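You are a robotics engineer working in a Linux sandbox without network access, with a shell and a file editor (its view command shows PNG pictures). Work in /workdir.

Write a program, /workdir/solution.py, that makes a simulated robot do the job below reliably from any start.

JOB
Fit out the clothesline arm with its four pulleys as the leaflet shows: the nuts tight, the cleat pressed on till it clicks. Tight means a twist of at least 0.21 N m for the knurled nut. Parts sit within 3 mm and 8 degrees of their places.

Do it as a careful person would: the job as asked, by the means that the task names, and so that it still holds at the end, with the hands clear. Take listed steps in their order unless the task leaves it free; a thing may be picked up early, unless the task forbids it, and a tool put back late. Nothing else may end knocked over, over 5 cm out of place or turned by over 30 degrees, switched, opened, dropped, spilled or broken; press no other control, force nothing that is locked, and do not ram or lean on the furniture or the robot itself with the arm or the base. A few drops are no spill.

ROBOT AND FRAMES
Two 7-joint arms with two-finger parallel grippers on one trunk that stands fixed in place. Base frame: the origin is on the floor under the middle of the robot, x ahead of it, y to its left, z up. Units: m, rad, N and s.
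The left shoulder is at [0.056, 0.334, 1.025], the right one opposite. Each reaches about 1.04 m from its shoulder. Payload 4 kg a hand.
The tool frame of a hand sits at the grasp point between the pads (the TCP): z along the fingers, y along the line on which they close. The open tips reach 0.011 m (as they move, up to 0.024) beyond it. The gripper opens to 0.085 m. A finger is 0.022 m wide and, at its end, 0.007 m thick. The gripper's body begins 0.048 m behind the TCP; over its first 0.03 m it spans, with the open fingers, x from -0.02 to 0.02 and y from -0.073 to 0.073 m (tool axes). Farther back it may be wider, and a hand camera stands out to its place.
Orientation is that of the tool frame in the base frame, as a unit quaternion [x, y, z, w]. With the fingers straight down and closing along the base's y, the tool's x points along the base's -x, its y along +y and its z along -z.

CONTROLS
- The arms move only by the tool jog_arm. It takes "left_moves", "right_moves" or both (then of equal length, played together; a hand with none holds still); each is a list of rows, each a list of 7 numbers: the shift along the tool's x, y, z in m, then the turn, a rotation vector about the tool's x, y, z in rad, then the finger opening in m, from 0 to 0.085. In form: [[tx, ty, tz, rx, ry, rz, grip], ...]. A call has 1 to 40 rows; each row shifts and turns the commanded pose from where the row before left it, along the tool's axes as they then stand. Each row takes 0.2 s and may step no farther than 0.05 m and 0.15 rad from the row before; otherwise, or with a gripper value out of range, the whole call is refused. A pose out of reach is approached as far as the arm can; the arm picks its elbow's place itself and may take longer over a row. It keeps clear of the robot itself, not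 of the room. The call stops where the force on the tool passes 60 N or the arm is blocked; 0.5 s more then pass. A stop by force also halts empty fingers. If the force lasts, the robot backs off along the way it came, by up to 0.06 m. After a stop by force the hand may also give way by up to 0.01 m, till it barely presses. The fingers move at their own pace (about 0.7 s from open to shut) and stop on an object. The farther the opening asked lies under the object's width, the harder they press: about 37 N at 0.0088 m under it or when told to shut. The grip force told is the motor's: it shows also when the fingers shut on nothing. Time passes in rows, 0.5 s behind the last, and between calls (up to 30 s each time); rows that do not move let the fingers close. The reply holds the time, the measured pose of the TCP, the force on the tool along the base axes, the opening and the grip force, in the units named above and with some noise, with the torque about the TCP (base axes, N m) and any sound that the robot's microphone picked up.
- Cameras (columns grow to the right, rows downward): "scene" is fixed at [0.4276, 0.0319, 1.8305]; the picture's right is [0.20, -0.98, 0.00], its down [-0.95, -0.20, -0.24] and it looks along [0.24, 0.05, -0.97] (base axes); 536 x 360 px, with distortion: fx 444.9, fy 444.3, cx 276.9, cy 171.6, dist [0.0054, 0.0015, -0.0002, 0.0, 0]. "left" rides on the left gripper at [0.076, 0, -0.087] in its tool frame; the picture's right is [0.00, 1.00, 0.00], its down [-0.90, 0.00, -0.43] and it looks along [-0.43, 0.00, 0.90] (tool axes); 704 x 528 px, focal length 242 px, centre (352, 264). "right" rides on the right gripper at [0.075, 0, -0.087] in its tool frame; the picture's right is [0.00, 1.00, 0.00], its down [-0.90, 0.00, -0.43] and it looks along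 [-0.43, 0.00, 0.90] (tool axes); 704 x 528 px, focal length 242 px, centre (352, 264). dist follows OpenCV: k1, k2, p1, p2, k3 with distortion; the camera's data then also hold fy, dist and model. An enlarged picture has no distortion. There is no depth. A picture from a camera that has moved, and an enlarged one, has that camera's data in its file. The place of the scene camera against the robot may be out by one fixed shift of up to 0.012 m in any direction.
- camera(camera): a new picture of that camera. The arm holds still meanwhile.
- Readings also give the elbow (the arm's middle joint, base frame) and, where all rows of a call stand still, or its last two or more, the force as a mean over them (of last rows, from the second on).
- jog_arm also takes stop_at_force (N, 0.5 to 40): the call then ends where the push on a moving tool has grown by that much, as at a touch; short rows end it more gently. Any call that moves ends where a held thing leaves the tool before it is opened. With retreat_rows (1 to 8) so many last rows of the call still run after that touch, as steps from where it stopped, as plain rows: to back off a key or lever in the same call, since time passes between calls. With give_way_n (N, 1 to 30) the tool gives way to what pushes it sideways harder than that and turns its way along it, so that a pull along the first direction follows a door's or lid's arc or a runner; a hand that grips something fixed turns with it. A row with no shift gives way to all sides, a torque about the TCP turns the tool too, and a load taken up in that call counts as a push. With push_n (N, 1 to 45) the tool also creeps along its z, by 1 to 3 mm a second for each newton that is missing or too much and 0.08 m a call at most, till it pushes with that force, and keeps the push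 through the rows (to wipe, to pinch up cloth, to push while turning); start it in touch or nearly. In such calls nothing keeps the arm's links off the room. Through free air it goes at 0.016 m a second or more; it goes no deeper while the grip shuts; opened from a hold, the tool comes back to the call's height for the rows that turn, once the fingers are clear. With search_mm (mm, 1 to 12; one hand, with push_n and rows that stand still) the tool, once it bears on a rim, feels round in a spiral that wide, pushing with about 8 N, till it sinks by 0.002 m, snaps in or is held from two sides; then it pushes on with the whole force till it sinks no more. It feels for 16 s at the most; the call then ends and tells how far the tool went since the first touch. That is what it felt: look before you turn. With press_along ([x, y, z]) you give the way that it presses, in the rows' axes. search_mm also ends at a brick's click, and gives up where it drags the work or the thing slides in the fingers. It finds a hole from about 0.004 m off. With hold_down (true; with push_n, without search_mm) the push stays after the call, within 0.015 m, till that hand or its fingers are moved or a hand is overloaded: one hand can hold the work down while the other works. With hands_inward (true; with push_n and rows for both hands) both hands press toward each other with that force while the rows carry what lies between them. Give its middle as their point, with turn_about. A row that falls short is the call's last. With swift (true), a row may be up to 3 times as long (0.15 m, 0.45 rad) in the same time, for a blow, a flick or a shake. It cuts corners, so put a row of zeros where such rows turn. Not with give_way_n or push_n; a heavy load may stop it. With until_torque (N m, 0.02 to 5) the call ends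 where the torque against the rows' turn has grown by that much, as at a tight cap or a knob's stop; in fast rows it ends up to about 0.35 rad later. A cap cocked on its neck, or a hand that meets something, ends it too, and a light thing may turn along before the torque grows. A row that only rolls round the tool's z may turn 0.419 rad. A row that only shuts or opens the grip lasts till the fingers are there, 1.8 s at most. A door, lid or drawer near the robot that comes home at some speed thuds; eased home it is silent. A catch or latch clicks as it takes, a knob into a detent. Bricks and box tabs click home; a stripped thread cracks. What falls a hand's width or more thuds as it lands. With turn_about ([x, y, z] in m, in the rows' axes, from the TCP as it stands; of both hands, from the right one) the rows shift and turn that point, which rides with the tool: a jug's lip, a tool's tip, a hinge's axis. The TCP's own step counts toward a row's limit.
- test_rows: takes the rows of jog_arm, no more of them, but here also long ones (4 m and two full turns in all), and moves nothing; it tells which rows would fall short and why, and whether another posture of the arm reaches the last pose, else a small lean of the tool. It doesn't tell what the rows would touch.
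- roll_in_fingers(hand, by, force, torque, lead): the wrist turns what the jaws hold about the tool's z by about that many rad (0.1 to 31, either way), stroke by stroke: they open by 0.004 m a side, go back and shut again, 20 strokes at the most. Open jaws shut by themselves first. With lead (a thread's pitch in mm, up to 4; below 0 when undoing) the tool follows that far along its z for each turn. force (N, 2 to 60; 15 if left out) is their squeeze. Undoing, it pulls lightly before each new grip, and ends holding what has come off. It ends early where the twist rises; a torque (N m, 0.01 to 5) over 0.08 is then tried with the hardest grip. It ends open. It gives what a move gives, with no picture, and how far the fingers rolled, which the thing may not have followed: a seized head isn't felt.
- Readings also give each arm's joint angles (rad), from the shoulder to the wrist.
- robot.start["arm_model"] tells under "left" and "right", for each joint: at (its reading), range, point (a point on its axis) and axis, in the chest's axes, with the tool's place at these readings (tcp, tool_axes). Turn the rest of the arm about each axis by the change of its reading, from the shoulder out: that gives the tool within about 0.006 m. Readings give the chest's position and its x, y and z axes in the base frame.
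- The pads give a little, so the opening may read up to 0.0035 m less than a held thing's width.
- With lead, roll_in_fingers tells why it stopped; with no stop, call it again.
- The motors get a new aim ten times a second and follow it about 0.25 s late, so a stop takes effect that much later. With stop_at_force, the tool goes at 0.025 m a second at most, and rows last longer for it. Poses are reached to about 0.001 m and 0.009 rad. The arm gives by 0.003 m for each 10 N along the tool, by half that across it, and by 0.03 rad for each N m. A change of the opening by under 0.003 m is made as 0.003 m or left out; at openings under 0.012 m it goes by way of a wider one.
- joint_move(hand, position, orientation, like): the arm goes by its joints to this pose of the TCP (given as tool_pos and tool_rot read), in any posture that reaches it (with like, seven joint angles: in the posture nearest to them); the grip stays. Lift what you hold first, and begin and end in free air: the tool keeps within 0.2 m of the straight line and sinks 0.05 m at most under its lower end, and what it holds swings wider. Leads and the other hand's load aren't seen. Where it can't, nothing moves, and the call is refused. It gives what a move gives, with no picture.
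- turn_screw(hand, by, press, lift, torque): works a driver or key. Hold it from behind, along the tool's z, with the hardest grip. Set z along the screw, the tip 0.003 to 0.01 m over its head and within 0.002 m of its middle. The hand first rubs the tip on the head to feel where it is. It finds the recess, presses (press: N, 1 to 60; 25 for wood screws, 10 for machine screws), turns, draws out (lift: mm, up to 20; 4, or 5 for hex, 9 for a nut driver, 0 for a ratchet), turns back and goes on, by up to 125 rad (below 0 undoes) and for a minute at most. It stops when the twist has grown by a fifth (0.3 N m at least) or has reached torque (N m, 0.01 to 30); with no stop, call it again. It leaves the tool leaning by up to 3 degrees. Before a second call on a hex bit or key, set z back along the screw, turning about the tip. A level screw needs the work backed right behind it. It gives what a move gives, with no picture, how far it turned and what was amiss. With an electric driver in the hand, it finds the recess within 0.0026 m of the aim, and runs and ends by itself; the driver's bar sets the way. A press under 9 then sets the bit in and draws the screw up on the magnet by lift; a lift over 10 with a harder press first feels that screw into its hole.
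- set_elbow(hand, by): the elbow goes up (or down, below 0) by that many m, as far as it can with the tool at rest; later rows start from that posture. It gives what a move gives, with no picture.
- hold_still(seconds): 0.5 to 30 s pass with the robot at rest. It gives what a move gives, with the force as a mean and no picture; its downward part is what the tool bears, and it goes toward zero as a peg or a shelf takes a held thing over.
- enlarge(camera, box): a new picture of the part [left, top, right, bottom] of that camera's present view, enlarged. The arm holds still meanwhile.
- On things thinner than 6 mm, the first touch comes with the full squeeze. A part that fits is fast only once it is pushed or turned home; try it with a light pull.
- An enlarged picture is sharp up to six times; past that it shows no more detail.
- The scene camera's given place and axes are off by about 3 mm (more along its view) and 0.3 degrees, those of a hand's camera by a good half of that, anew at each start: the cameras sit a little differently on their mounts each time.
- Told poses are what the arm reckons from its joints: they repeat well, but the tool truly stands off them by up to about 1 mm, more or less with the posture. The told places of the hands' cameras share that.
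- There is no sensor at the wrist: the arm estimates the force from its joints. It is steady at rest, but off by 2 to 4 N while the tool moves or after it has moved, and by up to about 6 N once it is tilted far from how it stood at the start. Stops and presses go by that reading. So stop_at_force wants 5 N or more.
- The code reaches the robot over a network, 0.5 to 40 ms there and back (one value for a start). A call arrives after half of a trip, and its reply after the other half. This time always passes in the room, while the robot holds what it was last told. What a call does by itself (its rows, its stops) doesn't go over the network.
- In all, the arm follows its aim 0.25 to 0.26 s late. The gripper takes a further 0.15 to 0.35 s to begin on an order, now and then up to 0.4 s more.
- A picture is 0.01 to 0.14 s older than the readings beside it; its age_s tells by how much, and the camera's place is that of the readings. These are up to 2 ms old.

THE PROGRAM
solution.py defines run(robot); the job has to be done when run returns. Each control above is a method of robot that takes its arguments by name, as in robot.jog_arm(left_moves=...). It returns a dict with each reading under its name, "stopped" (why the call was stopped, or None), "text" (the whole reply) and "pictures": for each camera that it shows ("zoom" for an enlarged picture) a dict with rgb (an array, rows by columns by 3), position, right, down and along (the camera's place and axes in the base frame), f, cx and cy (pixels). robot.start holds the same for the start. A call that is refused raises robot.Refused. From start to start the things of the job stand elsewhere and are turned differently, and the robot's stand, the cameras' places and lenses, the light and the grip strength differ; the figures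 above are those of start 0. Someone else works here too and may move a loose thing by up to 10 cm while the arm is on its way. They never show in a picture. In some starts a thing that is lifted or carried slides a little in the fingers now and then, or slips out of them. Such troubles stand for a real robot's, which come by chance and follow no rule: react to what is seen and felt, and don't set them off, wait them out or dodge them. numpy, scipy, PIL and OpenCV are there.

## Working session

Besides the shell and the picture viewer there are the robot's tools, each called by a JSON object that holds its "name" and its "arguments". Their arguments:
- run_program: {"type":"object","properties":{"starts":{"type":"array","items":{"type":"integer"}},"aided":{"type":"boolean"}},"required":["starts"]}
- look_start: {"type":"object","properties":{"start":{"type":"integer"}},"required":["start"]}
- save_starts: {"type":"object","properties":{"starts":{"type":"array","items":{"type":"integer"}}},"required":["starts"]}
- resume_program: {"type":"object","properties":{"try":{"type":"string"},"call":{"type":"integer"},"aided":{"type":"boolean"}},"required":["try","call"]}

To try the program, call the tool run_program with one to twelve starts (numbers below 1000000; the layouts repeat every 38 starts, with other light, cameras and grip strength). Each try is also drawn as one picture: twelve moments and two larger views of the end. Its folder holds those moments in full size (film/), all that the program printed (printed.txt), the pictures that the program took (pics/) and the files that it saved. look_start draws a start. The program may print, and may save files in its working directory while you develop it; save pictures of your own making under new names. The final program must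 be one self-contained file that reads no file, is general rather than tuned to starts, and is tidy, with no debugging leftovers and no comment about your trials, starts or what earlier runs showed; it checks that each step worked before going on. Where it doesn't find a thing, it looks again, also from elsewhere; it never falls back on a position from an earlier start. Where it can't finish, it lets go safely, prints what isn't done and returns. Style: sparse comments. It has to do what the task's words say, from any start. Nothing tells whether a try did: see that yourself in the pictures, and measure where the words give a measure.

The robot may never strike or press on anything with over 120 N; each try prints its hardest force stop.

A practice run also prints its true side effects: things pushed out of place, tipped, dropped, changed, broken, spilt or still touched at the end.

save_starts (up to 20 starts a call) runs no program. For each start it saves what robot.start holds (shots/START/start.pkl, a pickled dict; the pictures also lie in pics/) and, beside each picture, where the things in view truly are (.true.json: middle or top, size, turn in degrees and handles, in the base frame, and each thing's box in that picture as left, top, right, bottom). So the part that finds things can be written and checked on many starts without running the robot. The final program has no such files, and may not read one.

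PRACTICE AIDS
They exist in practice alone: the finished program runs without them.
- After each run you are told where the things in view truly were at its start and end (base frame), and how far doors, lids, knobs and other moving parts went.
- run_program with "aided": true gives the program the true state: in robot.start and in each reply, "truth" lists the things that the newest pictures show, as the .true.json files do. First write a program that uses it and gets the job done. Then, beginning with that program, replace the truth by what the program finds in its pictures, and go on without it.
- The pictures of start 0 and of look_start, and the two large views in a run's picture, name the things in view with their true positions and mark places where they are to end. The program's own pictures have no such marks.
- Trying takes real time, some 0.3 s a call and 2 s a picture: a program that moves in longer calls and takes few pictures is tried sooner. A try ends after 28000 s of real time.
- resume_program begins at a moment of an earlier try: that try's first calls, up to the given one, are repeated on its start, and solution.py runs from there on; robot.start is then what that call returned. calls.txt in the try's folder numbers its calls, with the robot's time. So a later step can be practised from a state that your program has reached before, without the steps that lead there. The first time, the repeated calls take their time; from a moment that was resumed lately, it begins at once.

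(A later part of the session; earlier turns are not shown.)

{"name": "run_program", "arguments": {"starts": [0,3,15,1,6,9,2,4,5,8,11,12]}}

```text
start 0: the program ran to its end; ended at 1003 s after 457 calls; force stops 0; side effects: none; picture: runs/020_start0/film.png
truly, at the start (base frame, m): clothesline arm middle [0.703, 0.079, 0.77], turned -93.0 degrees; pulley bush middle [0.613, 0.486, 0.753], turned -86.0 degrees; line pulley middle [0.771, 0.467, 0.751], turned -86.0 degrees; line guard middle [0.731, -0.159, 0.758], turned -85.0 degrees; pulley bush middle [0.617, 0.432, 0.753], turned -86.0 degrees; line pulley middle [0.778, 0.367, 0.751], turned -86.0 degrees; line guard middle [0.735, -0.213, 0.758], turned -85.0 degrees; pulley bush middle [0.621, 0.378, 0.753], turned -86.0 degrees; line pulley middle [0.685, 0.46, 0.751], turned -86.0 degrees; line guard middle [0.739, -0.267, 0.758], turned -85.0 degrees; pulley bush middle [0.625, 0.324, 0.753], turned -86.0 degrees; line pulley middle [0.692, 0.361, 0.751], turned -86.0 degrees; line guard middle [0.744, -0.32, 0.758], turned -85.0 degrees; knurled nut middle [0.648, -0.166, 0.752], turned -85.0 degrees; knurled nut middle [0.652, -0.219, 0.752], turned -85.0 degrees; knurled nut middle [0.657, -0.273, 0.752], turned -85.0 degrees
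truly, at the end (base frame, m): clothesline arm middle [0.67, 0.078, 0.77], turned -90.0 degrees; pulley bush middle [0.669, 0.047, 0.767], turned 175.0 degrees; line pulley middle [0.669, -0.033, 0.768], turned -128.0 degrees; line guard middle [0.67, 0.126, 0.765], turned -90.0 degrees; pulley bush middle [0.671, 0.127, 0.767], turned -115.0 degrees; line pulley middle [0.669, 0.047, 0.768], turned -113.0 degrees; line guard middle [0.67, 0.047, 0.765], turned -91.0 degrees; pulley bush middle [0.671, 0.206, 0.767], turned -113.0 degrees; line pulley middle [0.67, 0.127, 0.768], turned -116.0 degrees; line guard middle [0.669, -0.034, 0.765], turned 90.0 degrees; pulley bush middle [0.669, -0.033, 0.767], turned 177.0 degrees; line pulley middle [0.671, 0.206, 0.768], turned -100.0 degrees; line guard middle [0.671, 0.206, 0.765], turned 90.0 degrees; knurled nut middle [0.669, 0.046, 0.788], turned 83.0 degrees; knurled nut middle [0.67, 0.126, 0.788], turned 159.0 degrees; knurled nut middle [0.671, 0.206, 0.788], turned 93.0 degrees
the bush was not gripped; trying again

start 3: the program ran to its end; ended at 369 s after 269 calls; force stops 0; side effects: none; picture: runs/020_start3/film.png
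truly, at the start (base frame, m): clothesline arm middle [0.755, 0.056, 0.77], turned -90.0 degrees; pulley bush middle [0.617, 0.456, 0.753], turned -86.0 degrees; line pulley middle [0.775, 0.435, 0.751], turned -86.0 degrees; line guard middle [0.779, -0.207, 0.758], turned -95.0 degrees; pulley bush middle [0.621, 0.402, 0.753], turned -86.0 degrees; line pulley middle [0.782, 0.335, 0.751], turned -86.0 degrees; line guard middle [0.774, -0.261, 0.758], turned -95.0 degrees; pulley bush middle [0.625, 0.348, 0.753], turned -86.0 degrees; line pulley middle [0.689, 0.43, 0.751], turned -86.0 degrees; line guard middle [0.769, -0.315, 0.758], turned -95.0 degrees; pulley bush middle [0.628, 0.294, 0.753], turned -86.0 degrees; line pulley middle [0.696, 0.33, 0.751], turned -86.0 degrees; line guard middle [0.765, -0.369, 0.758], turned -95.0 degrees; knurled nut middle [0.696, -0.2, 0.752], turned -95.0 degrees; knurled nut middle [0.691, -0.254, 0.752], turned -95.0 degrees; knurled nut middle [0.687, -0.308, 0.752], turned -95.0 degrees
truly, at the end (base frame, m): clothesline arm middle [0.657, 0.058, 0.77], turned -75.0 degrees; pulley bush middle [0.686, -0.05, 0.767], turned 141.0 degrees; line pulley middle [0.686, -0.05, 0.772], turned -130.0 degrees; line guard middle [0.779, -0.207, 0.758], turned -95.0 degrees; pulley bush middle [0.645, 0.104, 0.768], turned 179.0 degrees; line pulley middle [0.664, 0.027, 0.768], turned -113.0 degrees; line guard middle [0.774, -0.261, 0.758], turned -95.0 degrees; pulley bush middle [0.625, 0.182, 0.768], turned -98.0 degrees; line pulley middle [0.624, 0.182, 0.768], turned -110.0 degrees; line guard middle [0.769, -0.315, 0.758], turned -95.0 degrees; pulley bush middle [0.664, 0.027, 0.767], turned -29.0 degrees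; line pulley middle [0.645, 0.104, 0.768], turned -107.0 degrees; line guard middle [0.765, -0.369, 0.758], turned -95.0 degrees; knurled nut middle [0.696, -0.2, 0.752], turned -95.0 degrees; knurled nut middle [0.691, -0.254, 0.752], turned -95.0 degrees; knurled nut middle [0.687, -0.308, 0.752], turned -95.0 degrees
the bush was not gripped; trying again
Stopped: the pulley does not go home. Not fitted: pulley 4, guard 1, guard 2, guard 3, guard 4, nut 1, nut 2, nut 3, nut 4, cleat 5.

start 15: the program ran to its end; ended at 1016 s after 439 calls; force stops 0; side effects: none; picture: runs/020_start15/film.png
truly, at the start (base frame, m): clothesline arm middle [0.745, -0.056, 0.77], turned -89.0 degrees; pulley bush middle [0.588, 0.377, 0.753], turned -100.0 degrees; line pulley middle [0.736, 0.319, 0.751], turned -100.0 degrees; line guard middle [0.758, -0.294, 0.758], turned -83.0 degrees; pulley bush middle [0.578, 0.324, 0.753], turned -100.0 degrees; line pulley middle [0.718, 0.22, 0.751], turned -100.0 degrees; line guard middle [0.764, -0.347, 0.758], turned -83.0 degrees; pulley bush middle [0.568, 0.271, 0.753], turned -100.0 degrees; line pulley middle [0.651, 0.334, 0.751], turned -100.0 degrees; line guard middle [0.77, -0.401, 0.758], turned -83.0 degrees; pulley bush middle [0.559, 0.218, 0.753], turned -100.0 degrees; line pulley middle [0.633, 0.236, 0.751], turned -100.0 degrees; line guard middle [0.777, -0.454, 0.758], turned -83.0 degrees; knurled nut middle [0.676, -0.303, 0.752], turned -83.0 degrees; knurled nut middle [0.682, -0.357, 0.752], turned -83.0 degrees; knurled nut middle [0.688, -0.41, 0.752], turned -83.0 degrees
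truly, at the end (base frame, m): clothesline arm middle [0.671, -0.069, 0.77], turned -76.0 degrees; pulley bush middle [0.697, -0.177, 0.767], turned 138.0 degrees; line pulley middle [0.697, -0.178, 0.768], turned -133.0 degrees; line guard middle [0.641, 0.056, 0.765], turned 103.0 degrees; pulley bush middle [0.641, 0.056, 0.767], turned -125.0 degrees; line pulley middle [0.641, 0.056, 0.768], turned -116.0 degrees; line guard middle [0.659, -0.022, 0.765], turned 104.0 degrees; pulley bush middle [0.659, -0.022, 0.767], turned -124.0 degrees; line pulley middle [0.678, -0.1, 0.768], turned -138.0 degrees; line guard middle [0.678, -0.099, 0.765], turned 103.0 degrees; pulley bush middle [0.678, -0.1, 0.767], turned -127.0 degrees; line pulley middle [0.659, -0.022, 0.768], turned -121.0 degrees; line guard middle [0.697, -0.177, 0.765], turned 103.0 degrees; knurled nut middle [0.697, -0.178, 0.788], turned -146.0 degrees; knurled nut middle [0.641, 0.056, 0.788], turned 173.0 degrees; knurled nut middle [0.659, -0.022, 0.788], turned 158.0 degrees
the right hand did not get there: out of reach; trying again
the pulley was not gripped; trying again

start 1: the program ran to its end; ended at 1034 s after 476 calls; force stops 0; side effects: none; picture: runs/020_start1/film.png
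truly, at the start (base frame, m): clothesline arm middle [0.695, 0.134, 0.77], turned -99.0 degrees; pulley bush middle [0.513, 0.585, 0.753], turned -87.0 degrees; line pulley middle [0.671, 0.563, 0.751], turned -87.0 degrees; line guard middle [0.709, -0.102, 0.758], turned -90.0 degrees; pulley bush middle [0.516, 0.532, 0.753], turned -87.0 degrees; line pulley middle [0.676, 0.463, 0.751], turned -87.0 degrees; line guard middle [0.71, -0.156, 0.758], turned -90.0 degrees; pulley bush middle [0.519, 0.478, 0.753], turned -87.0 degrees; line pulley middle [0.585, 0.558, 0.751], turned -87.0 degrees; line guard middle [0.71, -0.21, 0.758], turned -90.0 degrees; pulley bush middle [0.522, 0.424, 0.753], turned -87.0 degrees; line pulley middle [0.59, 0.458, 0.751], turned -87.0 degrees; line guard middle [0.711, -0.264, 0.758], turned -90.0 degrees; knurled nut middle [0.626, -0.103, 0.752], turned -90.0 degrees; knurled nut middle [0.627, -0.157, 0.752], turned -90.0 degrees; knurled nut middle [0.627, -0.211, 0.752], turned -90.0 degrees
truly, at the end (base frame, m): clothesline arm middle [0.682, 0.138, 0.77], turned -96.0 degrees; pulley bush middle [0.679, 0.107, 0.767], turned 155.0 degrees; line pulley middle [0.688, 0.185, 0.768], turned -120.0 degrees; line guard middle [0.696, 0.265, 0.765], turned 83.0 degrees; pulley bush middle [0.688, 0.186, 0.767], turned -122.0 degrees; line pulley middle [0.67, 0.027, 0.768], turned -126.0 degrees; line guard middle [0.688, 0.187, 0.765], turned -96.0 degrees; pulley bush middle [0.697, 0.265, 0.767], turned -108.0 degrees; line pulley middle [0.698, 0.265, 0.767], turned -114.0 degrees; line guard middle [0.679, 0.107, 0.765], turned -96.0 degrees; pulley bush middle [0.67, 0.027, 0.767], turned 176.0 degrees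; line pulley middle [0.678, 0.106, 0.768], turned -120.0 degrees; line guard middle [0.67, 0.028, 0.765], turned -97.0 degrees; knurled nut middle [0.679, 0.107, 0.788], turned 172.0 degrees; knurled nut middle [0.688, 0.186, 0.788], turned 151.0 degrees; knurled nut middle [0.697, 0.266, 0.788], turned -168.0 degrees
the nut was not gripped; trying again
the nut was not gripped; trying again

start 6: the program ran to its end; ended at 967 s after 444 calls; force stops 0; side effects: none; picture: runs/020_start6/film.png
truly, at the start (base frame, m): clothesline arm middle [0.651, 0.085, 0.77], turned -74.0 degrees; pulley bush middle [0.522, 0.496, 0.753], turned -90.0 degrees; line pulley middle [0.678, 0.466, 0.751], turned -90.0 degrees; line guard middle [0.647, -0.157, 0.758], turned -90.0 degrees; pulley bush middle [0.522, 0.442, 0.753], turned -90.0 degrees; line pulley middle [0.679, 0.366, 0.751], turned -90.0 degrees; line guard middle [0.647, -0.211, 0.758], turned -90.0 degrees; pulley bush middle [0.523, 0.388, 0.753], turned -90.0 degrees; line pulley middle [0.592, 0.465, 0.751], turned -90.0 degrees; line guard middle [0.647, -0.265, 0.758], turned -90.0 degrees; pulley bush middle [0.523, 0.334, 0.753], turned -90.0 degrees; line pulley middle [0.593, 0.365, 0.751], turned -90.0 degrees; line guard middle [0.647, -0.319, 0.758], turned -90.0 degrees; knurled nut middle [0.564, -0.157, 0.752], turned -90.0 degrees; knurled nut middle [0.564, -0.211, 0.752], turned -90.0 degrees; knurled nut middle [0.564, -0.265, 0.752], turned -90.0 degrees
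truly, at the end (base frame, m): clothesline arm middle [0.636, 0.073, 0.77], turned -72.0 degrees; pulley bush middle [0.646, 0.043, 0.767], turned 174.0 degrees; line pulley middle [0.671, -0.033, 0.768], turned -132.0 degrees; line guard middle [0.598, 0.195, 0.765], turned -72.0 degrees; pulley bush middle [0.598, 0.196, 0.767], turned -123.0 degrees; line pulley middle [0.622, 0.119, 0.768], turned -113.0 degrees; line guard middle [0.622, 0.119, 0.765], turned -72.0 degrees; pulley bush middle [0.622, 0.119, 0.767], turned -117.0 degrees; line pulley middle [0.646, 0.043, 0.768], turned -131.0 degrees; line guard middle [0.647, 0.042, 0.765], turned -72.0 degrees; pulley bush middle [0.671, -0.033, 0.767], turned 180.0 degrees; line pulley middle [0.598, 0.196, 0.767], turned -113.0 degrees; line guard middle [0.67, -0.033, 0.765], turned -73.0 degrees; knurled nut middle [0.598, 0.195, 0.788], turned -166.0 degrees; knurled nut middle [0.646, 0.043, 0.788], turned 141.0 degrees; knurled nut middle [0.622, 0.119, 0.788], turned 168.0 degrees
the nut was not gripped; trying again
the cleat is not where it was; trying again

start 9: the program ran to its end; ended at 363 s after 253 calls; force stops 0; side effects: none; picture: runs/020_start9/film.png
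truly, at the start (base frame, m): clothesline arm middle [0.739, 0.099, 0.77], turned -77.0 degrees; pulley bush middle [0.597, 0.506, 0.753], turned -92.0 degrees; line pulley middle [0.752, 0.47, 0.751], turned -92.0 degrees; line guard middle [0.75, -0.159, 0.758], turned -90.0 degrees; pulley bush middle [0.596, 0.452, 0.753], turned -92.0 degrees; line pulley middle [0.749, 0.37, 0.751], turned -92.0 degrees; line guard middle [0.75, -0.213, 0.758], turned -90.0 degrees; pulley bush middle [0.594, 0.399, 0.753], turned -92.0 degrees; line pulley middle [0.666, 0.473, 0.751], turned -92.0 degrees; line guard middle [0.75, -0.267, 0.758], turned -90.0 degrees; pulley bush middle [0.592, 0.345, 0.753], turned -92.0 degrees; line pulley middle [0.663, 0.373, 0.751], turned -92.0 degrees; line guard middle [0.75, -0.321, 0.758], turned -90.0 degrees; knurled nut middle [0.667, -0.159, 0.752], turned -90.0 degrees; knurled nut middle [0.667, -0.213, 0.752], turned -90.0 degrees; knurled nut middle [0.667, -0.267, 0.752], turned -90.0 degrees
truly, at the end (base frame, m): clothesline arm middle [0.635, 0.064, 0.77], turned -67.0 degrees; pulley bush middle [0.647, 0.035, 0.767], turned 144.0 degrees; line pulley middle [0.678, -0.04, 0.772], turned -132.0 degrees; line guard middle [0.75, -0.159, 0.758], turned -90.0 degrees; pulley bush middle [0.617, 0.108, 0.768], turned -127.0 degrees; line pulley middle [0.646, 0.035, 0.768], turned -122.0 degrees; line guard middle [0.75, -0.213, 0.758], turned -90.0 degrees; pulley bush middle [0.585, 0.182, 0.768], turned -111.0 degrees; line pulley middle [0.586, 0.182, 0.768], turned -121.0 degrees; line guard middle [0.75, -0.267, 0.758], turned -90.0 degrees; pulley bush middle [0.678, -0.04, 0.767], turned 177.0 degrees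; line pulley middle [0.617, 0.108, 0.768], turned -117.0 degrees; line guard middle [0.75, -0.321, 0.758], turned -90.0 degrees; knurled nut middle [0.667, -0.159, 0.752], turned -90.0 degrees; knurled nut middle [0.667, -0.213, 0.752], turned -90.0 degrees; knurled nut middle [0.667, -0.267, 0.752], turned -90.0 degrees
Stopped: the pulley does not go home. Not fitted: pulley 4, guard 1, guard 2, guard 3, guard 4, nut 1, nut 2, nut 3, nut 4, cleat 5.

start 2: the program ran to its end; ended at 953 s after 432 calls; force stops 0; side effects: none; picture: runs/020_start2/film.png
truly, at the start (base frame, m): clothesline arm middle [0.68, 0.046, 0.77], turned -86.0 degrees; pulley bush middle [0.553, 0.454, 0.753], turned -93.0 degrees; line pulley middle [0.708, 0.416, 0.751], turned -93.0 degrees; line guard middle [0.729, -0.214, 0.758], turned -94.0 degrees; pulley bush middle [0.551, 0.4, 0.753], turned -93.0 degrees; line pulley middle [0.703, 0.316, 0.751], turned -93.0 degrees; line guard middle [0.725, -0.268, 0.758], turned -94.0 degrees; pulley bush middle [0.548, 0.346, 0.753], turned -93.0 degrees; line pulley middle [0.622, 0.42, 0.751], turned -93.0 degrees; line guard middle [0.721, -0.322, 0.758], turned -94.0 degrees; pulley bush middle [0.546, 0.292, 0.753], turned -93.0 degrees; line pulley middle [0.617, 0.32, 0.751], turned -93.0 degrees; line guard middle [0.718, -0.376, 0.758], turned -94.0 degrees; knurled nut middle [0.646, -0.208, 0.752], turned -94.0 degrees; knurled nut middle [0.642, -0.262, 0.752], turned -94.0 degrees; knurled nut middle [0.639, -0.316, 0.752], turned -94.0 degrees
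truly, at the end (base frame, m): clothesline arm middle [0.659, 0.06, 0.77], turned -84.0 degrees; pulley bush middle [0.663, 0.027, 0.767], turned 177.0 degrees; line pulley middle [0.662, 0.028, 0.768], turned -127.0 degrees; line guard middle [0.647, 0.187, 0.765], turned -85.0 degrees; pulley bush middle [0.647, 0.188, 0.767], turned -112.0 degrees; line pulley middle [0.655, 0.108, 0.767], turned -111.0 degrees; line guard middle [0.654, 0.108, 0.765], turned -85.0 degrees; pulley bush middle [0.655, 0.107, 0.767], turned -115.0 degrees; line pulley middle [0.67, -0.052, 0.769], turned -134.0 degrees; line guard middle [0.663, 0.028, 0.765], turned -84.0 degrees; pulley bush middle [0.671, -0.052, 0.767], turned 171.0 degrees; line pulley middle [0.647, 0.187, 0.768], turned -102.0 degrees; line guard middle [0.67, -0.052, 0.765], turned 95.0 degrees; knurled nut middle [0.662, 0.028, 0.788], turned 78.0 degrees; knurled nut middle [0.647, 0.187, 0.788], turned 177.0 degrees; knurled nut middle [0.654, 0.108, 0.788], turned 174.0 degrees

start 4: the program ran to its end; ended at 985 s after 449 calls; force stops 0; side effects: none; picture: runs/020_start4/film.png
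truly, at the start (base frame, m): clothesline arm middle [0.679, 0.052, 0.77], turned -93.0 degrees; pulley bush middle [0.553, 0.451, 0.753], turned -90.0 degrees; line pulley middle [0.709, 0.42, 0.751], turned -90.0 degrees; line guard middle [0.723, -0.211, 0.758], turned -92.0 degrees; pulley bush middle [0.553, 0.397, 0.753], turned -90.0 degrees; line pulley middle [0.709, 0.32, 0.751], turned -90.0 degrees; line guard middle [0.721, -0.265, 0.758], turned -92.0 degrees; pulley bush middle [0.553, 0.343, 0.753], turned -90.0 degrees; line pulley middle [0.623, 0.42, 0.751], turned -90.0 degrees; line guard middle [0.719, -0.319, 0.758], turned -92.0 degrees; pulley bush middle [0.553, 0.289, 0.753], turned -90.0 degrees; line pulley middle [0.623, 0.32, 0.751], turned -90.0 degrees; line guard middle [0.718, -0.373, 0.758], turned -92.0 degrees; knurled nut middle [0.64, -0.209, 0.752], turned -92.0 degrees; knurled nut middle [0.638, -0.263, 0.752], turned -92.0 degrees; knurled nut middle [0.636, -0.317, 0.752], turned -92.0 degrees
truly, at the end (base frame, m): clothesline arm middle [0.663, 0.056, 0.77], turned -92.0 degrees; pulley bush middle [0.662, 0.024, 0.767], turned -129.0 degrees; line pulley middle [0.662, 0.024, 0.768], turned -130.0 degrees; line guard middle [0.667, 0.185, 0.765], turned -91.0 degrees; pulley bush middle [0.665, 0.105, 0.767], turned -127.0 degrees; line pulley middle [0.666, 0.185, 0.768], turned -103.0 degrees; line guard middle [0.665, 0.104, 0.765], turned -91.0 degrees; pulley bush middle [0.666, 0.185, 0.767], turned -105.0 degrees; line pulley middle [0.66, -0.055, 0.768], turned -132.0 degrees; line guard middle [0.662, 0.025, 0.765], turned -91.0 degrees; pulley bush middle [0.66, -0.055, 0.767], turned -178.0 degrees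; line pulley middle [0.664, 0.105, 0.768], turned -110.0 degrees; line guard middle [0.661, -0.056, 0.765], turned 88.0 degrees; knurled nut middle [0.662, 0.024, 0.788], turned 76.0 degrees; knurled nut middle [0.664, 0.104, 0.788], turned 177.0 degrees; knurled nut middle [0.667, 0.184, 0.788], turned -179.0 degrees
the bush was not gripped; trying again

start 5: the program ran to its end; ended at 927 s after 421 calls; force stops 0; side effects: none; picture: runs/020_start5/film.png
truly, at the start (base frame, m): clothesline arm middle [0.661, 0.102, 0.77], turned -87.0 degrees; pulley bush middle [0.527, 0.502, 0.753], turned -90.0 degrees; line pulley middle [0.682, 0.47, 0.751], turned -90.0 degrees; line guard middle [0.715, -0.143, 0.758], turned -78.0 degrees; pulley bush middle [0.526, 0.448, 0.753], turned -90.0 degrees; line pulley middle [0.682, 0.37, 0.751], turned -90.0 degrees; line guard middle [0.727, -0.195, 0.758], turned -78.0 degrees; pulley bush middle [0.526, 0.394, 0.753], turned -90.0 degrees; line pulley middle [0.596, 0.47, 0.751], turned -90.0 degrees; line guard middle [0.739, -0.248, 0.758], turned -78.0 degrees; pulley bush middle [0.526, 0.34, 0.753], turned -90.0 degrees; line pulley middle [0.596, 0.37, 0.751], turned -90.0 degrees; line guard middle [0.75, -0.301, 0.758], turned -78.0 degrees; knurled nut middle [0.634, -0.16, 0.752], turned -78.0 degrees; knurled nut middle [0.646, -0.213, 0.752], turned -78.0 degrees; knurled nut middle [0.657, -0.266, 0.752], turned -78.0 degrees
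truly, at the end (base frame, m): clothesline arm middle [0.659, 0.102, 0.77], turned -87.0 degrees; pulley bush middle [0.661, 0.07, 0.767], turned 167.0 degrees; line pulley middle [0.656, 0.151, 0.768], turned -119.0 degrees; line guard middle [0.652, 0.231, 0.765], turned -87.0 degrees; pulley bush middle [0.652, 0.23, 0.767], turned -115.0 degrees; line pulley middle [0.652, 0.23, 0.768], turned -104.0 degrees; line guard middle [0.661, 0.07, 0.765], turned -86.0 degrees; pulley bush middle [0.656, 0.151, 0.767], turned -115.0 degrees; line pulley middle [0.665, -0.009, 0.768], turned -133.0 degrees; line guard middle [0.657, 0.15, 0.765], turned 93.0 degrees; pulley bush middle [0.665, -0.009, 0.767], turned -49.0 degrees; line pulley middle [0.661, 0.07, 0.768], turned -117.0 degrees; line guard middle [0.665, -0.009, 0.765], turned 94.0 degrees; knurled nut middle [0.665, -0.009, 0.788], turned 71.0 degrees; knurled nut middle [0.657, 0.15, 0.788], turned 175.0 degrees; knurled nut middle [0.652, 0.23, 0.788], turned -174.0 degrees

start 8: the program ran to its end; ended at 880 s after 405 calls; force stops 0; side effects: none; picture: runs/020_start8/film.png
truly, at the start (base frame, m): clothesline arm middle [0.593, 0.145, 0.77], turned -85.0 degrees; pulley bush middle [0.464, 0.551, 0.753], turned -89.0 degrees; line pulley middle [0.62, 0.521, 0.751], turned -89.0 degrees; line guard middle [0.6, -0.109, 0.758], turned -90.0 degrees; pulley bush middle [0.464, 0.497, 0.753], turned -89.0 degrees; line pulley middle [0.621, 0.421, 0.751], turned -89.0 degrees; line guard middle [0.6, -0.163, 0.758], turned -90.0 degrees; pulley bush middle [0.465, 0.443, 0.753], turned -89.0 degrees; line pulley middle [0.534, 0.52, 0.751], turned -89.0 degrees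; line guard middle [0.6, -0.217, 0.758], turned -90.0 degrees; pulley bush middle [0.465, 0.389, 0.753], turned -89.0 degrees; line pulley middle [0.535, 0.42, 0.751], turned -89.0 degrees; line guard middle [0.6, -0.271, 0.758], turned -90.0 degrees; knurled nut middle [0.517, -0.109, 0.752], turned -90.0 degrees; knurled nut middle [0.517, -0.163, 0.752], turned -90.0 degrees; knurled nut middle [0.517, -0.217, 0.752], turned -90.0 degrees
truly, at the end (base frame, m): clothesline arm middle [0.592, 0.147, 0.77], turned -85.0 degrees; pulley bush middle [0.602, 0.036, 0.767], turned 160.0 degrees; line pulley middle [0.588, 0.195, 0.768], turned -123.0 degrees; line guard middle [0.581, 0.274, 0.765], turned -85.0 degrees; pulley bush middle [0.581, 0.274, 0.767], turned -118.0 degrees; line pulley middle [0.602, 0.036, 0.768], turned -130.0 degrees; line guard middle [0.588, 0.195, 0.765], turned -85.0 degrees; pulley bush middle [0.588, 0.194, 0.767], turned -89.0 degrees; line pulley middle [0.594, 0.115, 0.768], turned -130.0 degrees; line guard middle [0.595, 0.114, 0.765], turned -84.0 degrees; pulley bush middle [0.594, 0.115, 0.767], turned 162.0 degrees; line pulley middle [0.581, 0.273, 0.767], turned -107.0 degrees; line guard middle [0.602, 0.035, 0.765], turned -84.0 degrees; knurled nut middle [0.588, 0.195, 0.788], turned -172.0 degrees; knurled nut middle [0.581, 0.274, 0.788], turned 161.0 degrees; knurled nut middle [0.595, 0.115, 0.788], turned 151.0 degrees
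the left hand did not get there: stopped in row 5 (left hand): the held thing left the tool; the commanded pose is now the measured one; trying again
the bush was not gripped; trying again

start 11: the program ran to its end; ended at 969 s after 446 calls; force stops 0; side effects: none; picture: runs/020_start11/film.png
truly, at the start (base frame, m): clothesline arm middle [0.572, -0.001, 0.77], turned -85.0 degrees; pulley bush middle [0.421, 0.429, 0.753], turned -90.0 degrees; line pulley middle [0.577, 0.398, 0.751], turned -90.0 degrees; line guard middle [0.626, -0.26, 0.758], turned -95.0 degrees; pulley bush middle [0.421, 0.375, 0.753], turned -90.0 degrees; line pulley middle [0.577, 0.298, 0.751], turned -90.0 degrees; line guard middle [0.622, -0.314, 0.758], turned -95.0 degrees; pulley bush middle [0.421, 0.321, 0.753], turned -90.0 degrees; line pulley middle [0.491, 0.398, 0.751], turned -90.0 degrees; line guard middle [0.617, -0.367, 0.758], turned -95.0 degrees; pulley bush middle [0.421, 0.267, 0.753], turned -90.0 degrees; line pulley middle [0.491, 0.298, 0.751], turned -90.0 degrees; line guard middle [0.613, -0.421, 0.758], turned -95.0 degrees; knurled nut middle [0.543, -0.253, 0.752], turned -95.0 degrees; knurled nut middle [0.539, -0.307, 0.752], turned -95.0 degrees; knurled nut middle [0.535, -0.361, 0.752], turned -95.0 degrees
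truly, at the end (base frame, m): clothesline arm middle [0.572, -0.002, 0.77], turned -85.0 degrees; pulley bush middle [0.581, -0.114, 0.767], turned 156.0 degrees; line pulley middle [0.581, -0.114, 0.768], turned -137.0 degrees; line guard middle [0.561, 0.124, 0.765], turned -85.0 degrees; pulley bush middle [0.568, 0.045, 0.767], turned -126.0 degrees; line pulley middle [0.568, 0.045, 0.768], turned -116.0 degrees; line guard middle [0.568, 0.045, 0.765], turned -86.0 degrees; pulley bush middle [0.561, 0.125, 0.767], turned -110.0 degrees; line pulley middle [0.574, -0.035, 0.768], turned -134.0 degrees; line guard middle [0.581, -0.113, 0.765], turned -86.0 degrees; pulley bush middle [0.575, -0.034, 0.767], turned -169.0 degrees; line pulley middle [0.561, 0.125, 0.768], turned -108.0 degrees; line guard middle [0.575, -0.035, 0.765], turned 95.0 degrees; knurled nut middle [0.575, -0.034, 0.788], turned 73.0 degrees; knurled nut middle [0.568, 0.046, 0.788], turned 165.0 degrees; knurled nut middle [0.561, 0.125, 0.788], turned 170.0 degrees
the bush is not where it was; trying again
the pulley is not where it was; trying again
the pulley is not where it was; trying again
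the pulley is not where it was; trying again
the pulley is not where it was; trying again
the cleat is not where it was; trying again

start 12: the program ran to its end; ended at 848 s after 379 calls; force stops 0; side effects: none; picture: runs/020_start12/film.png
truly, at the start (base frame, m): clothesline arm middle [0.619, 0.007, 0.77], turned -89.0 degrees; pulley bush middle [0.521, 0.403, 0.753], turned -86.0 degrees; line pulley middle [0.679, 0.384, 0.751], turned -86.0 degrees; line guard middle [0.666, -0.256, 0.758], turned -92.0 degrees; pulley bush middle [0.525, 0.349, 0.753], turned -86.0 degrees; line pulley middle [0.686, 0.284, 0.751], turned -86.0 degrees; line guard middle [0.664, -0.31, 0.758], turned -92.0 degrees; pulley bush middle [0.529, 0.296, 0.753], turned -86.0 degrees; line pulley middle [0.593, 0.378, 0.751], turned -86.0 degrees; line guard middle [0.662, -0.364, 0.758], turned -92.0 degrees; pulley bush middle [0.533, 0.242, 0.753], turned -86.0 degrees; line pulley middle [0.6, 0.278, 0.751], turned -86.0 degrees; line guard middle [0.659, -0.418, 0.758], turned -92.0 degrees; knurled nut middle [0.583, -0.253, 0.752], turned -92.0 degrees; knurled nut middle [0.581, -0.306, 0.752], turned -92.0 degrees; knurled nut middle [0.579, -0.36, 0.752], turned -92.0 degrees
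truly, at the end (base frame, m): clothesline arm middle [0.618, 0.005, 0.77], turned -89.0 degrees; pulley bush middle [0.62, -0.106, 0.767], turned 139.0 degrees; line pulley middle [0.62, -0.106, 0.768], turned -128.0 degrees; line guard middle [0.617, 0.133, 0.765], turned -89.0 degrees; pulley bush middle [0.617, 0.133, 0.767], turned -107.0 degrees; line pulley middle [0.618, 0.053, 0.768], turned -107.0 degrees; line guard middle [0.619, -0.027, 0.765], turned -89.0 degrees; pulley bush middle [0.618, 0.053, 0.767], turned -107.0 degrees; line pulley middle [0.619, -0.027, 0.767], turned -123.0 degrees; line guard middle [0.62, -0.107, 0.765], turned 91.0 degrees; pulley bush middle [0.619, -0.027, 0.767], turned -58.0 degrees; line pulley middle [0.617, 0.133, 0.768], turned -99.0 degrees; line guard middle [0.618, 0.053, 0.765], turned 91.0 degrees; knurled nut middle [0.619, -0.027, 0.788], turned 76.0 degrees; knurled nut middle [0.618, 0.053, 0.788], turned 119.0 degrees; knurled nut middle [0.616, 0.133, 0.788], turned 176.0 degrees
```

```bash
cd /workdir/runs; for s in 3 9; do echo == $s; sed -n '/FIT.*pulley 3/,$p' 020_start$s/notes.txt | grep -E "PRINT|stop_at_force': (36|40)|PUSH|->|MOUNT" | cut -c1-170 | sed 's/stopped in row/st/; s/(.*hand): the force on the tool//' | awk 'NR<=48'; done
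```

```text
== 3
MOUNT [219] left pulley [774.93 435.05 759.  ] yaw 0.0 tilt 0.0 s0.77 lean 0.15 cross False take 0.14 put -0.55 cost 2.3 3
PRINT pulley 3 gap 14.8 entry [ 0.21  0.32 14.8 ]
  -> pulley [685.61 -49.1  789.57] yaw -75.1 tilt 0.5 s0.89 [-0.    0.01 -1.31]
PRINT above 14.6 gap 14.8
PUSH_HOME [229]  pulley 3 0.014799428296590866
  #232 jog_ l n21 t327.5 r458 p[680.7 -46.9 803.2] w19.2 F[-2.9  1.3 34.7] T[0.12 0.11 0.06] q6 1.16 q7 -0.05 {'stop_at_force': 36}  
  -> pulley [684.74 -49.37 780.69] yaw -75.2 tilt 6.2 s0.95 [ 0.01 -0.12 -1.31]
PRINT above 5.7 gap 3.4
PUSH_HOME [235]  pulley 3 0.005694964234059574
  #238 jog_ l n17 t335.1 r473 p[680.9 -46.9 803. ] w19.2 F[-1.6  1.6 34.5] T[-0.16 -0.08  0.22] q6 1.14 q7 -0.05 {'stop_at_force': 36}  
  #240 jog_ l n7 t337.9 r480 p[679.2 -46.  802.8] w18.9 F[ 1.9 -2.1 24.2] T[ 0.07 -0.05  0.06] q6 1.14 q7 -0.05 {'stop_at_force': 40}  
  #241 jog_ l n1 t338.6 r482 p[679.1 -45.9 802.8] w18.9 F[ 1.6 -1.4 27.6] T[ 0.08 -0.01  0.06] q6 1.14 q7 -0.05 {'stop_at_force': 40}  
  #242 jog_ l n1 t339.3 r484 p[678.9 -46.  802.7] w18.9 F[ 1.5 -1.2 30.7] T[ 0.13 -0.01  0.07] q6 1.13 q7 -0.05 {'stop_at_force': 40}  
  #243 jog_ l n1 t340.0 r486 p[678.8 -45.9 802.7] w19.2 F[ 2.5 -2.2 34. ] T[0.15 0.02 0.08] q6 1.12 q7 -0.05 {'stop_at_force': 40}  
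  #244 jog_ l n1 t341.2 r489 p[678.7 -45.5 802.7] w18.9 F[0.3 0.6 2.7] T[0.08 0.19 0.05] q6 1.11 q7 -0.05 {'stop_at_force': 40} st 1 (left hand): the arm was 
  -> pulley [684.85 -49.49 779.86] yaw -75.2 tilt 6.0 s0.99 [ 0.01 -0.11 -1.31]
PRINT above 4.9 gap 2.4
PUSH_HOME [246]  pulley 3 0.004855572030321276
  #249 jog_ l n17 t348.0 r503 p[681.1 -47.1 802.8] w19.2 F[-1.7  0.9 34.2] T[ 0.11 -0.01  0.11] q6 1.15 q7 -0.05 {'stop_at_force': 36}  ['stops so far: 1']
  #251 jog_ l n7 t350.6 r513 p[680.1 -46.8 802.8] w18.9 F[ 3.5 -2.  24.9] T[ 0.09 -0.08 -0.02] q6 1.15 q7 -0.05 {'stop_at_force': 40}  ['stops so far: 1']
  #252 jog_ l n1 t351.3 r516 p[680.  -46.8 802.8] w19.2 F[ 3.6 -1.4 28. ] T[ 0.07 -0.03 -0.03] q6 1.14 q7 -0.05 {'stop_at_force': 40}  ['stops so far: 1']
  #253 jog_ l n1 t352.0 r518 p[679.9 -46.8 802.7] w19.2 F[ 3.2 -2.2 31.1] T[ 0.12  0.03 -0.05] q6 1.13 q7 -0.05 {'stop_at_force': 40}  ['stops so far: 1']
  #254 jog_ l n1 t352.8 r520 p[679.8 -46.8 802.7] w19.2 F[ 3.4 -1.8 34.8] T[ 0.12  0.03 -0.04] q6 1.12 q7 -0.05 {'stop_at_force': 40}  ['stops so far: 1']
  #255 jog_ l n1 t353.9 r524 p[679.5 -46.3 802.5] w18.9 F[-0.8  0.6  2.3] T[0.13 0.03 0.01] q6 1.11 q7 -0.05 {'stop_at_force': 40} st 1 (left hand): the arm w
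  -> pulley [684.85 -49.61 779.66] yaw -75.2 tilt 5.9 s0.99 [ 0.01 -0.11 -1.31]
PRINT above 4.7 gap 2.2
PUSH_HOME [257]  pulley 3 0.004664427755810441
  #260 jog_ l n17 t360.7 r538 p[680.6 -46.7 802.3] w19.2 F[-1.8  0.1 34. ] T[0.17 0.11 0.14] q6 1.15 q7 -0.04 {'stop_at_force': 36}  ['stops so far: 2']
  #262 jog_ l n7 t363.3 r546 p[679.2 -46.1 802.4] w18.9 F[ 2.1 -2.8 23. ] T[ 0.16 -0.24  0.13] q6 1.15 q7 -0.04 {'stop_at_force': 40}  ['stops so far: 2']
  #263 jog_ l n1 t364.0 r548 p[679.  -46.1 802.4] w18.9 F[ 1.6 -2.2 27.3] T[ 0.17 -0.21  0.12] q6 1.14 q7 -0.05 {'stop_at_force': 40}  ['stops so far: 2']
  #264 jog_ l n1 t364.7 r551 p[678.7 -46.  802.3] w18.9 F[ 3.  -3.1 30.3] T[ 0.17 -0.23  0.1 ] q6 1.12 q7 -0.05 {'stop_at_force': 40}  ['stops so far: 2']
  #265 jog_ l n1 t365.4 r553 p[678.4 -45.7 802.1] w19.2 F[ 3.5 -2.8 32.8] T[ 0.14 -0.2   0.05] q6 1.11 q7 -0.05 {'stop_at_force': 40}  ['stops so far: 2']
  #266 jog_ l n1 t366.6 r557 p[678.4 -45.6 802.2] w18.9 F[-0.2 -0.4  1.9] T[0.19 0.09 0.03] q6 1.10 q7 -0.05 {'stop_at_force': 40} st 1 (left hand): the arm w
  -> pulley [684.74 -49.77 779.19] yaw -75.2 tilt 5.8 s0.99 [ 0.01 -0.11 -1.31]
PRINT above 4.2 gap 1.9
PRINT Stopped: the pulley does not go home. Not fitted: pulley 4, guard 1, guard 2, guard 3, guard 4, nut 1, nut 2, nut 3, nut 4, cleat 5.
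== 9
MOUNT [207] left pulley [752.44 469.39 759.  ] yaw 0.0 tilt 0.0 s0.80 lean 0.15 cross False take 0.19 put -0.54 cost 2.1 3
PRINT pulley 3 gap 15.1 entry [ 0.07 -0.31 15.1 ]
  -> pulley [677.76 -40.24 790.25] yaw -67.1 tilt 0.4 s0.92 [-0.    0.01 -1.17]
PRINT above 15.2 gap 15.1
PUSH_HOME [217]  pulley 3 0.015249077786384735
  #220 jog_ l n21 t320.6 r470 p[672.7 -37.4 804.6] w15.1 F[-1.9  0.7  2.9] T[-0.18  0.11  0.05] q6 1.11 q7 -0.03 {'stop_at_force': 36} st 21 (left hand): the 
  -> pulley [677.58 -39.35 781.66] yaw -67.2 tilt 5.4 s0.91 [-0.   -0.1  -1.17]
PRINT above 6.7 gap 4.3
PUSH_HOME [222]  pulley 3 0.006662178995299528
  #225 jog_ l n18 t328.4 r486 p[673.  -38.1 804.2] w15.1 F[-1.7  1.1  3.2] T[-0.1   0.1   0.11] q6 1.10 q7 -0.03 {'stop_at_force': 36} st 18 (left hand): the 
  #226 jog_ l n7 t330.3 r491 p[671.6 -37.1 804. ] w15.1 F[-0.5 -0.2 25.8] T[-0.04  0.08  0.13] q6 1.03 q7 -0.04 {'stop_at_force': 40}  
  #227 jog_ l n1 t331.1 r493 p[671.3 -37.1 804. ] w15.1 F[ 0.1 -0.2 28.7] T[0.03 0.15 0.11] q6 1.02 q7 -0.04 {'stop_at_force': 40}  
  #228 jog_ l n1 t331.8 r495 p[671.2 -37.  804. ] w15.1 F[-0.4 -0.5 31.9] T[0.04 0.12 0.11] q6 1.01 q7 -0.04 {'stop_at_force': 40}  
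  #229 jog_ l n1 t332.5 r497 p[671. -37. 804.] w15.7 F[-0.5 -0.6 35.2] T[0.04 0.13 0.12] q6 1.00 q7 -0.04 {'stop_at_force': 40}  
  #230 jog_ l n1 t333.8 r500 p[670.9 -36.8 804.4] w15.1 F[-1.9  0.   3.4] T[-0.08  0.1   0.19] q6 0.99 q7 -0.04 {'stop_at_force': 40} st 1 (left hand): the ar
  -> pulley [677.38 -39.52 781.47] yaw -67.2 tilt 5.0 s0.97 [-0.   -0.09 -1.17]
PRINT above 6.5 gap 4.1
PUSH_HOME [232]  pulley 3 0.006474536256450558
  #235 jog_ l n18 t342.1 r515 p[673.1 -37.3 804. ] w14.0 F[0.1 0.5 0.8] T[-0.07  0.26 -0.01] q6 1.11 q7 -0.03 {'stop_at_force': 36} st 18 (left hand): the for
  #236 jog_ l n7 t344.0 r520 p[672.6 -36.  803.6] w19.3 F[ 1.3 -0.7 24.7] T[0.2  0.22 0.13] q6 1.03 q7 -0.04 {'stop_at_force': 40}  ['stops so far: 1']
  #237 jog_ l n1 t344.8 r522 p[672.4 -35.9 803.5] w19.6 F[ 2.1 -0.5 28.1] T[0.05 0.26 0.14] q6 1.03 q7 -0.04 {'stop_at_force': 40}  ['stops so far: 1']
  #238 jog_ l n1 t345.5 r525 p[672.2 -35.8 803.5] w19.6 F[ 1.5 -0.5 31.1] T[-0.01  0.2   0.12] q6 1.02 q7 -0.04 {'stop_at_force': 40}  ['stops so far: 1']
  #239 jog_ l n1 t346.2 r527 p[672.2 -35.9 803.5] w19.6 F[ 0.8 -0.1 34.3] T[-0.02  0.23  0.12] q6 1.01 q7 -0.04 {'stop_at_force': 40}  ['stops so far: 1']
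  #240 jog_ l n1 t347.5 r530 p[671.3 -35.3 804.1] w18.8 F[-1.   0.   3.3] T[0.05 0.17 0.16] q6 0.99 q7 -0.04 {'stop_at_force': 40} st 1 (left hand): the arm w
  -> pulley [677.19 -39.42 781.56] yaw -67.2 tilt 5.0 s0.96 [-0.   -0.09 -1.17]
PRINT above 6.6 gap 3.8
PUSH_HOME [242]  pulley 3 0.006557257571162323
  #245 jog_ l n18 t355.0 r548 p[673.8 -37.6 803.8] w18.8 F[-1.5  0.8  3. ] T[-0.22  0.02 -0.02] q6 1.11 q7 -0.03 {'stop_at_force': 36} st 18 (left hand): the 
  #246 jog_ l n7 t357.0 r553 p[672.8 -37.  803.7] w19.3 F[ 1.  -0.9 26.3] T[-0.01  0.21  0.05] q6 1.03 q7 -0.04 {'stop_at_force': 40}  ['stops so far: 2']
  #247 jog_ l n1 t357.7 r556 p[672.6 -36.9 803.7] w19.3 F[ 1.  -1.1 29.7] T[-0.02  0.2   0.06] q6 1.02 q7 -0.04 {'stop_at_force': 40}  ['stops so far: 2']
  #248 jog_ l n1 t358.4 r558 p[672.4 -36.9 803.7] w19.6 F[ 1.4 -0.3 33.4] T[-0.08  0.19  0.07] q6 1.01 q7 -0.04 {'stop_at_force': 40}  ['stops so far: 2']
  #249 jog_ l n1 t359.2 r561 p[671.9 -36.6 803.5] w19.6 F[ 2.3 -1.5 36.7] T[-0.04  0.16  0.09] q6 1.00 q7 -0.04 {'stop_at_force': 40}  ['stops so far: 2']
  #250 jog_ l n1 t360.4 r564 p[671.7 -36.2 804. ] w18.8 F[-1.1  0.1  2.8] T[-0.04  0.12 -0.03] q6 0.99 q7 -0.04 {'stop_at_force': 40} st 1 (left hand): the ar
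  -> pulley [677.2  -39.73 780.84] yaw -67.2 tilt 5.1 s0.94 [-0.   -0.09 -1.17]
PRINT above 5.8 gap 3.7
PRINT Stopped: the pulley does not go home. Not fitted: pulley 4, guard 1, guard 2, guard 3, guard 4, nut 1, nut 2, nut 3, nut 4, cleat 5.
```

```bash
cd /workdir/runs && for f in 020_start*; do echo "== $f" $(grep -E "PRINT (pulley|above)|FIT|PUSH_HOME" $f/notes.txt | awk '/FIT/{k=$3;if(k=="pulley")printf " | "} k=="pulley"&&/PRINT pulley/{printf "g%s ",$5} k=="pulley"&&/above/{printf "(%s,%s) ",$3,$5}'); done; for f in 020_start*; do echo "== $f" $(grep -E "PRINT (bush|guard|nut|cleat) [0-9]" $f/notes.txt | awk '{printf "%s%s:%s ",substr($2,1,1),$3,$5}') "; pushes:" $(grep PUSH_HOME $f/notes.txt | grep -v pulley | awk '{print $3 $4}') ";" $(grep SLID $f/notes.txt | cut -c1-70); done
```

```text
== 020_start0 | g14.3 (14.2,14.3) (0.4,-0.3) | g14.5 (14.6,14.5) (0.6,-0.5) | g12.2 (11.7,12.2) (1.1,0.0) | g12.8 (11.7,12.8) (1.8,-0.5)
== 020_start1 | g15.2 (2.3,15.2) (-2.3,-0.4) | g15.0 (14.1,15.0) (-0.1,0.0) | g14.7 (13.8,14.7) (0.3,-0.2) | g13.6 (12.5,13.6) (0.6,-0.3)
== 020_start11 | g14.9 (15.3,14.9) (0.4,0.0) | g14.5 (14.0,14.5) (-0.2,-0.2) | g15.2 (14.3,15.2) (0.1,0.1) | g14.1 (13.3,14.1) (0.8,0.1)
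== 020_start12 | g14.4 (14.4,14.4) (0.0,0.0) | g14.4 (14.1,14.4) (-0.1,0.0) | g-0.2 (-0.8,-0.2) | g14.4 (14.7,14.4) (1.4,0.2)
== 020_start15 | g9.2 (9.0,9.2) (0.7,-0.2) | g14.5 (14.5,14.5) (1.2,-0.1) | g13.2 (11.9,13.2) (1.0,-0.4) | g6.8 (7.1,6.8) (0.3,-0.2)
== 020_start2 | g10.2 (10.3,10.2) (0.4,0.1) | g5.6 (5.2,5.6) (-0.8,-0.4) | g12.6 (13.1,12.6) (1.8,0.0) | g12.8 (13.3,12.8) (2.7,0.3)
== 020_start3 | g14.4 (14.5,14.4) (-0.9,-0.5) | g15.0 (14.1,15.0) (-0.7,-0.3) | g13.0 (11.8,13.0) (0.6,-0.4) | g14.8 (14.6,14.8) (5.7,3.4) (4.9,2.4) (4.7,2.2) (4.2,1.9)
== 020_start4 | g12.7 (12.0,12.7) (0.1,-0.4) | g14.3 (12.7,14.3) (-0.6,0.8) | g10.0 (9.4,10.0) (-0.9,-0.5) | g15.0 (14.7,15.0) (3.2,1.9) (0.6,-0.1)
== 020_start5 | g7.2 (8.0,7.2) (-0.1,0.0) | g14.5 (14.4,14.5) (0.7,0.0) | g13.8 (12.8,13.8) (-0.8,-0.4) | g14.9 (14.7,14.9) (1.3,-0.1)
== 020_start6 | g12.7 (12.6,12.7) (1.0,1.5) (0.7,-0.6) | g12.8 (12.0,12.8) (-0.3,-0.4) | g14.0 (14.0,14.0) (0.8,-0.1) | g14.5 (14.7,14.5) (1.0,-0.2)
== 020_start8 | g12.6 (11.3,12.6) (-0.4,-0.8) | g14.9 (14.6,14.9) (-0.3,-0.7) | g14.3 (13.8,14.3) (-1.3,-0.7) | g15.0 (13.8,15.0) (-0.7,-0.8)
== 020_start9 | g11.1 (10.8,11.1) (1.3,1.7) (-0.4,0.0) | g12.1 (12.8,12.1) (0.2,0.3) | g12.8 (13.7,12.8) (2.3,0.4) | g15.1 (15.2,15.1) (6.7,4.3) (6.5,4.1) (6.6,3.8) (5.8,3.7)
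== 020_start0 b0:0.1 b1:-0.1 b2:-0.1 b3:-0.0 g0:0.4 g1:0.3 g2:0.3 g3:0.4 n0:7.0 n1:7.4 n2:6.9 n3:7.1 c4:1.0 ; pushes: ;
== 020_start1 b0:-0.3 b1:0.1 b2:-0.0 b3:0.1 g0:1.1 g1:0.6 g2:0.6 g3:0.7 n0:7.2 n1:7.0 n2:6.9 n3:7.2 c4:1.5 ; pushes: ;
== 020_start11 b0:0.0 b1:0.3 b2:-0.1 b3:-0.1 g0:0.4 g1:0.1 g2:0.4 g3:0.6 n0:7.2 n1:7.0 n2:7.4 n3:6.9 c4:1.1 ; pushes: ; SLID guard [ 0.47 -0.11 4.87] [-3.14 -0. 0. ] s0.96 w65.2 par [-0
== 020_start12 b0:0.0 b1:0.1 b2:-0.1 b3:0.1 g0:0.6 g1:0.6 g2:0.8 g3:0.6 n0:6.9 n1:7.0 n2:7.3 n3:6.9 c4:1.3 ; pushes: ;
== 020_start15 b0:0.1 b1:0.1 b2:-0.1 b3:0.0 g0:0.3 g1:0.3 g2:0.3 g3:0.6 n0:7.1 n1:7.0 n2:7.1 n3:7.1 c4:1.1 ; pushes: ;
== 020_start2 b0:0.5 b1:-0.0 b2:0.2 b3:0.1 g0:0.3 g1:0.7 g2:0.5 g3:1.6 n0:7.0 n1:7.0 n2:7.2 n3:7.1 c4:1.3 ; pushes: guard3 ; SLID guard [-3.19 -0.01 5.67] [ 0. -0. -0.26] s0.89 w65.2 par [0. SLID guard [-0.08 0.02 6.99] [ 0. 0. -0.03] s0.69 w65.2 par [-0
== 020_start3 b0:-0.1 b1:0.2 b2:0.2 b3:-0.1 ; pushes: ;
== 020_start4 b0:0.0 b1:0.1 b2:-0.3 b3:-0.2 g0:0.5 g1:0.3 g2:0.3 g3:0.7 n0:6.9 n1:7.1 n2:7.0 n3:7.2 c4:1.0 ; pushes: ;
== 020_start5 b0:0.1 b1:-0.4 b2:-0.1 b3:-0.2 g0:0.6 g1:0.5 g2:0.5 g3:0.6 n0:7.9 n0:7.0 n1:7.1 n2:7.1 n3:7.1 c4:1.3 ; pushes: ;
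== 020_start6 b0:-0.1 b1:0.2 b2:-0.2 b3:0.3 g0:0.5 g1:0.4 g2:0.8 g3:0.8 n0:6.9 n1:6.9 n2:7.1 n3:6.9 c4:3.6 ; pushes: ; SLID cleat [ 0.45 -0.16 8.43] [0. 0.01 0.02] s0.78 w18.8 par [ 1.54
== 020_start8 b0:-0.2 b1:-0.1 b2:0.0 b3:-0.0 g0:0.3 g1:0.7 g2:0.1 g3:0.3 n0:6.8 n1:7.0 n2:7.6 n3:7.0 c4:0.9 ; pushes: ;
== 020_start9 b0:-0.4 b1:-0.2 b2:0.3 b3:0.2 ; pushes: ;
```

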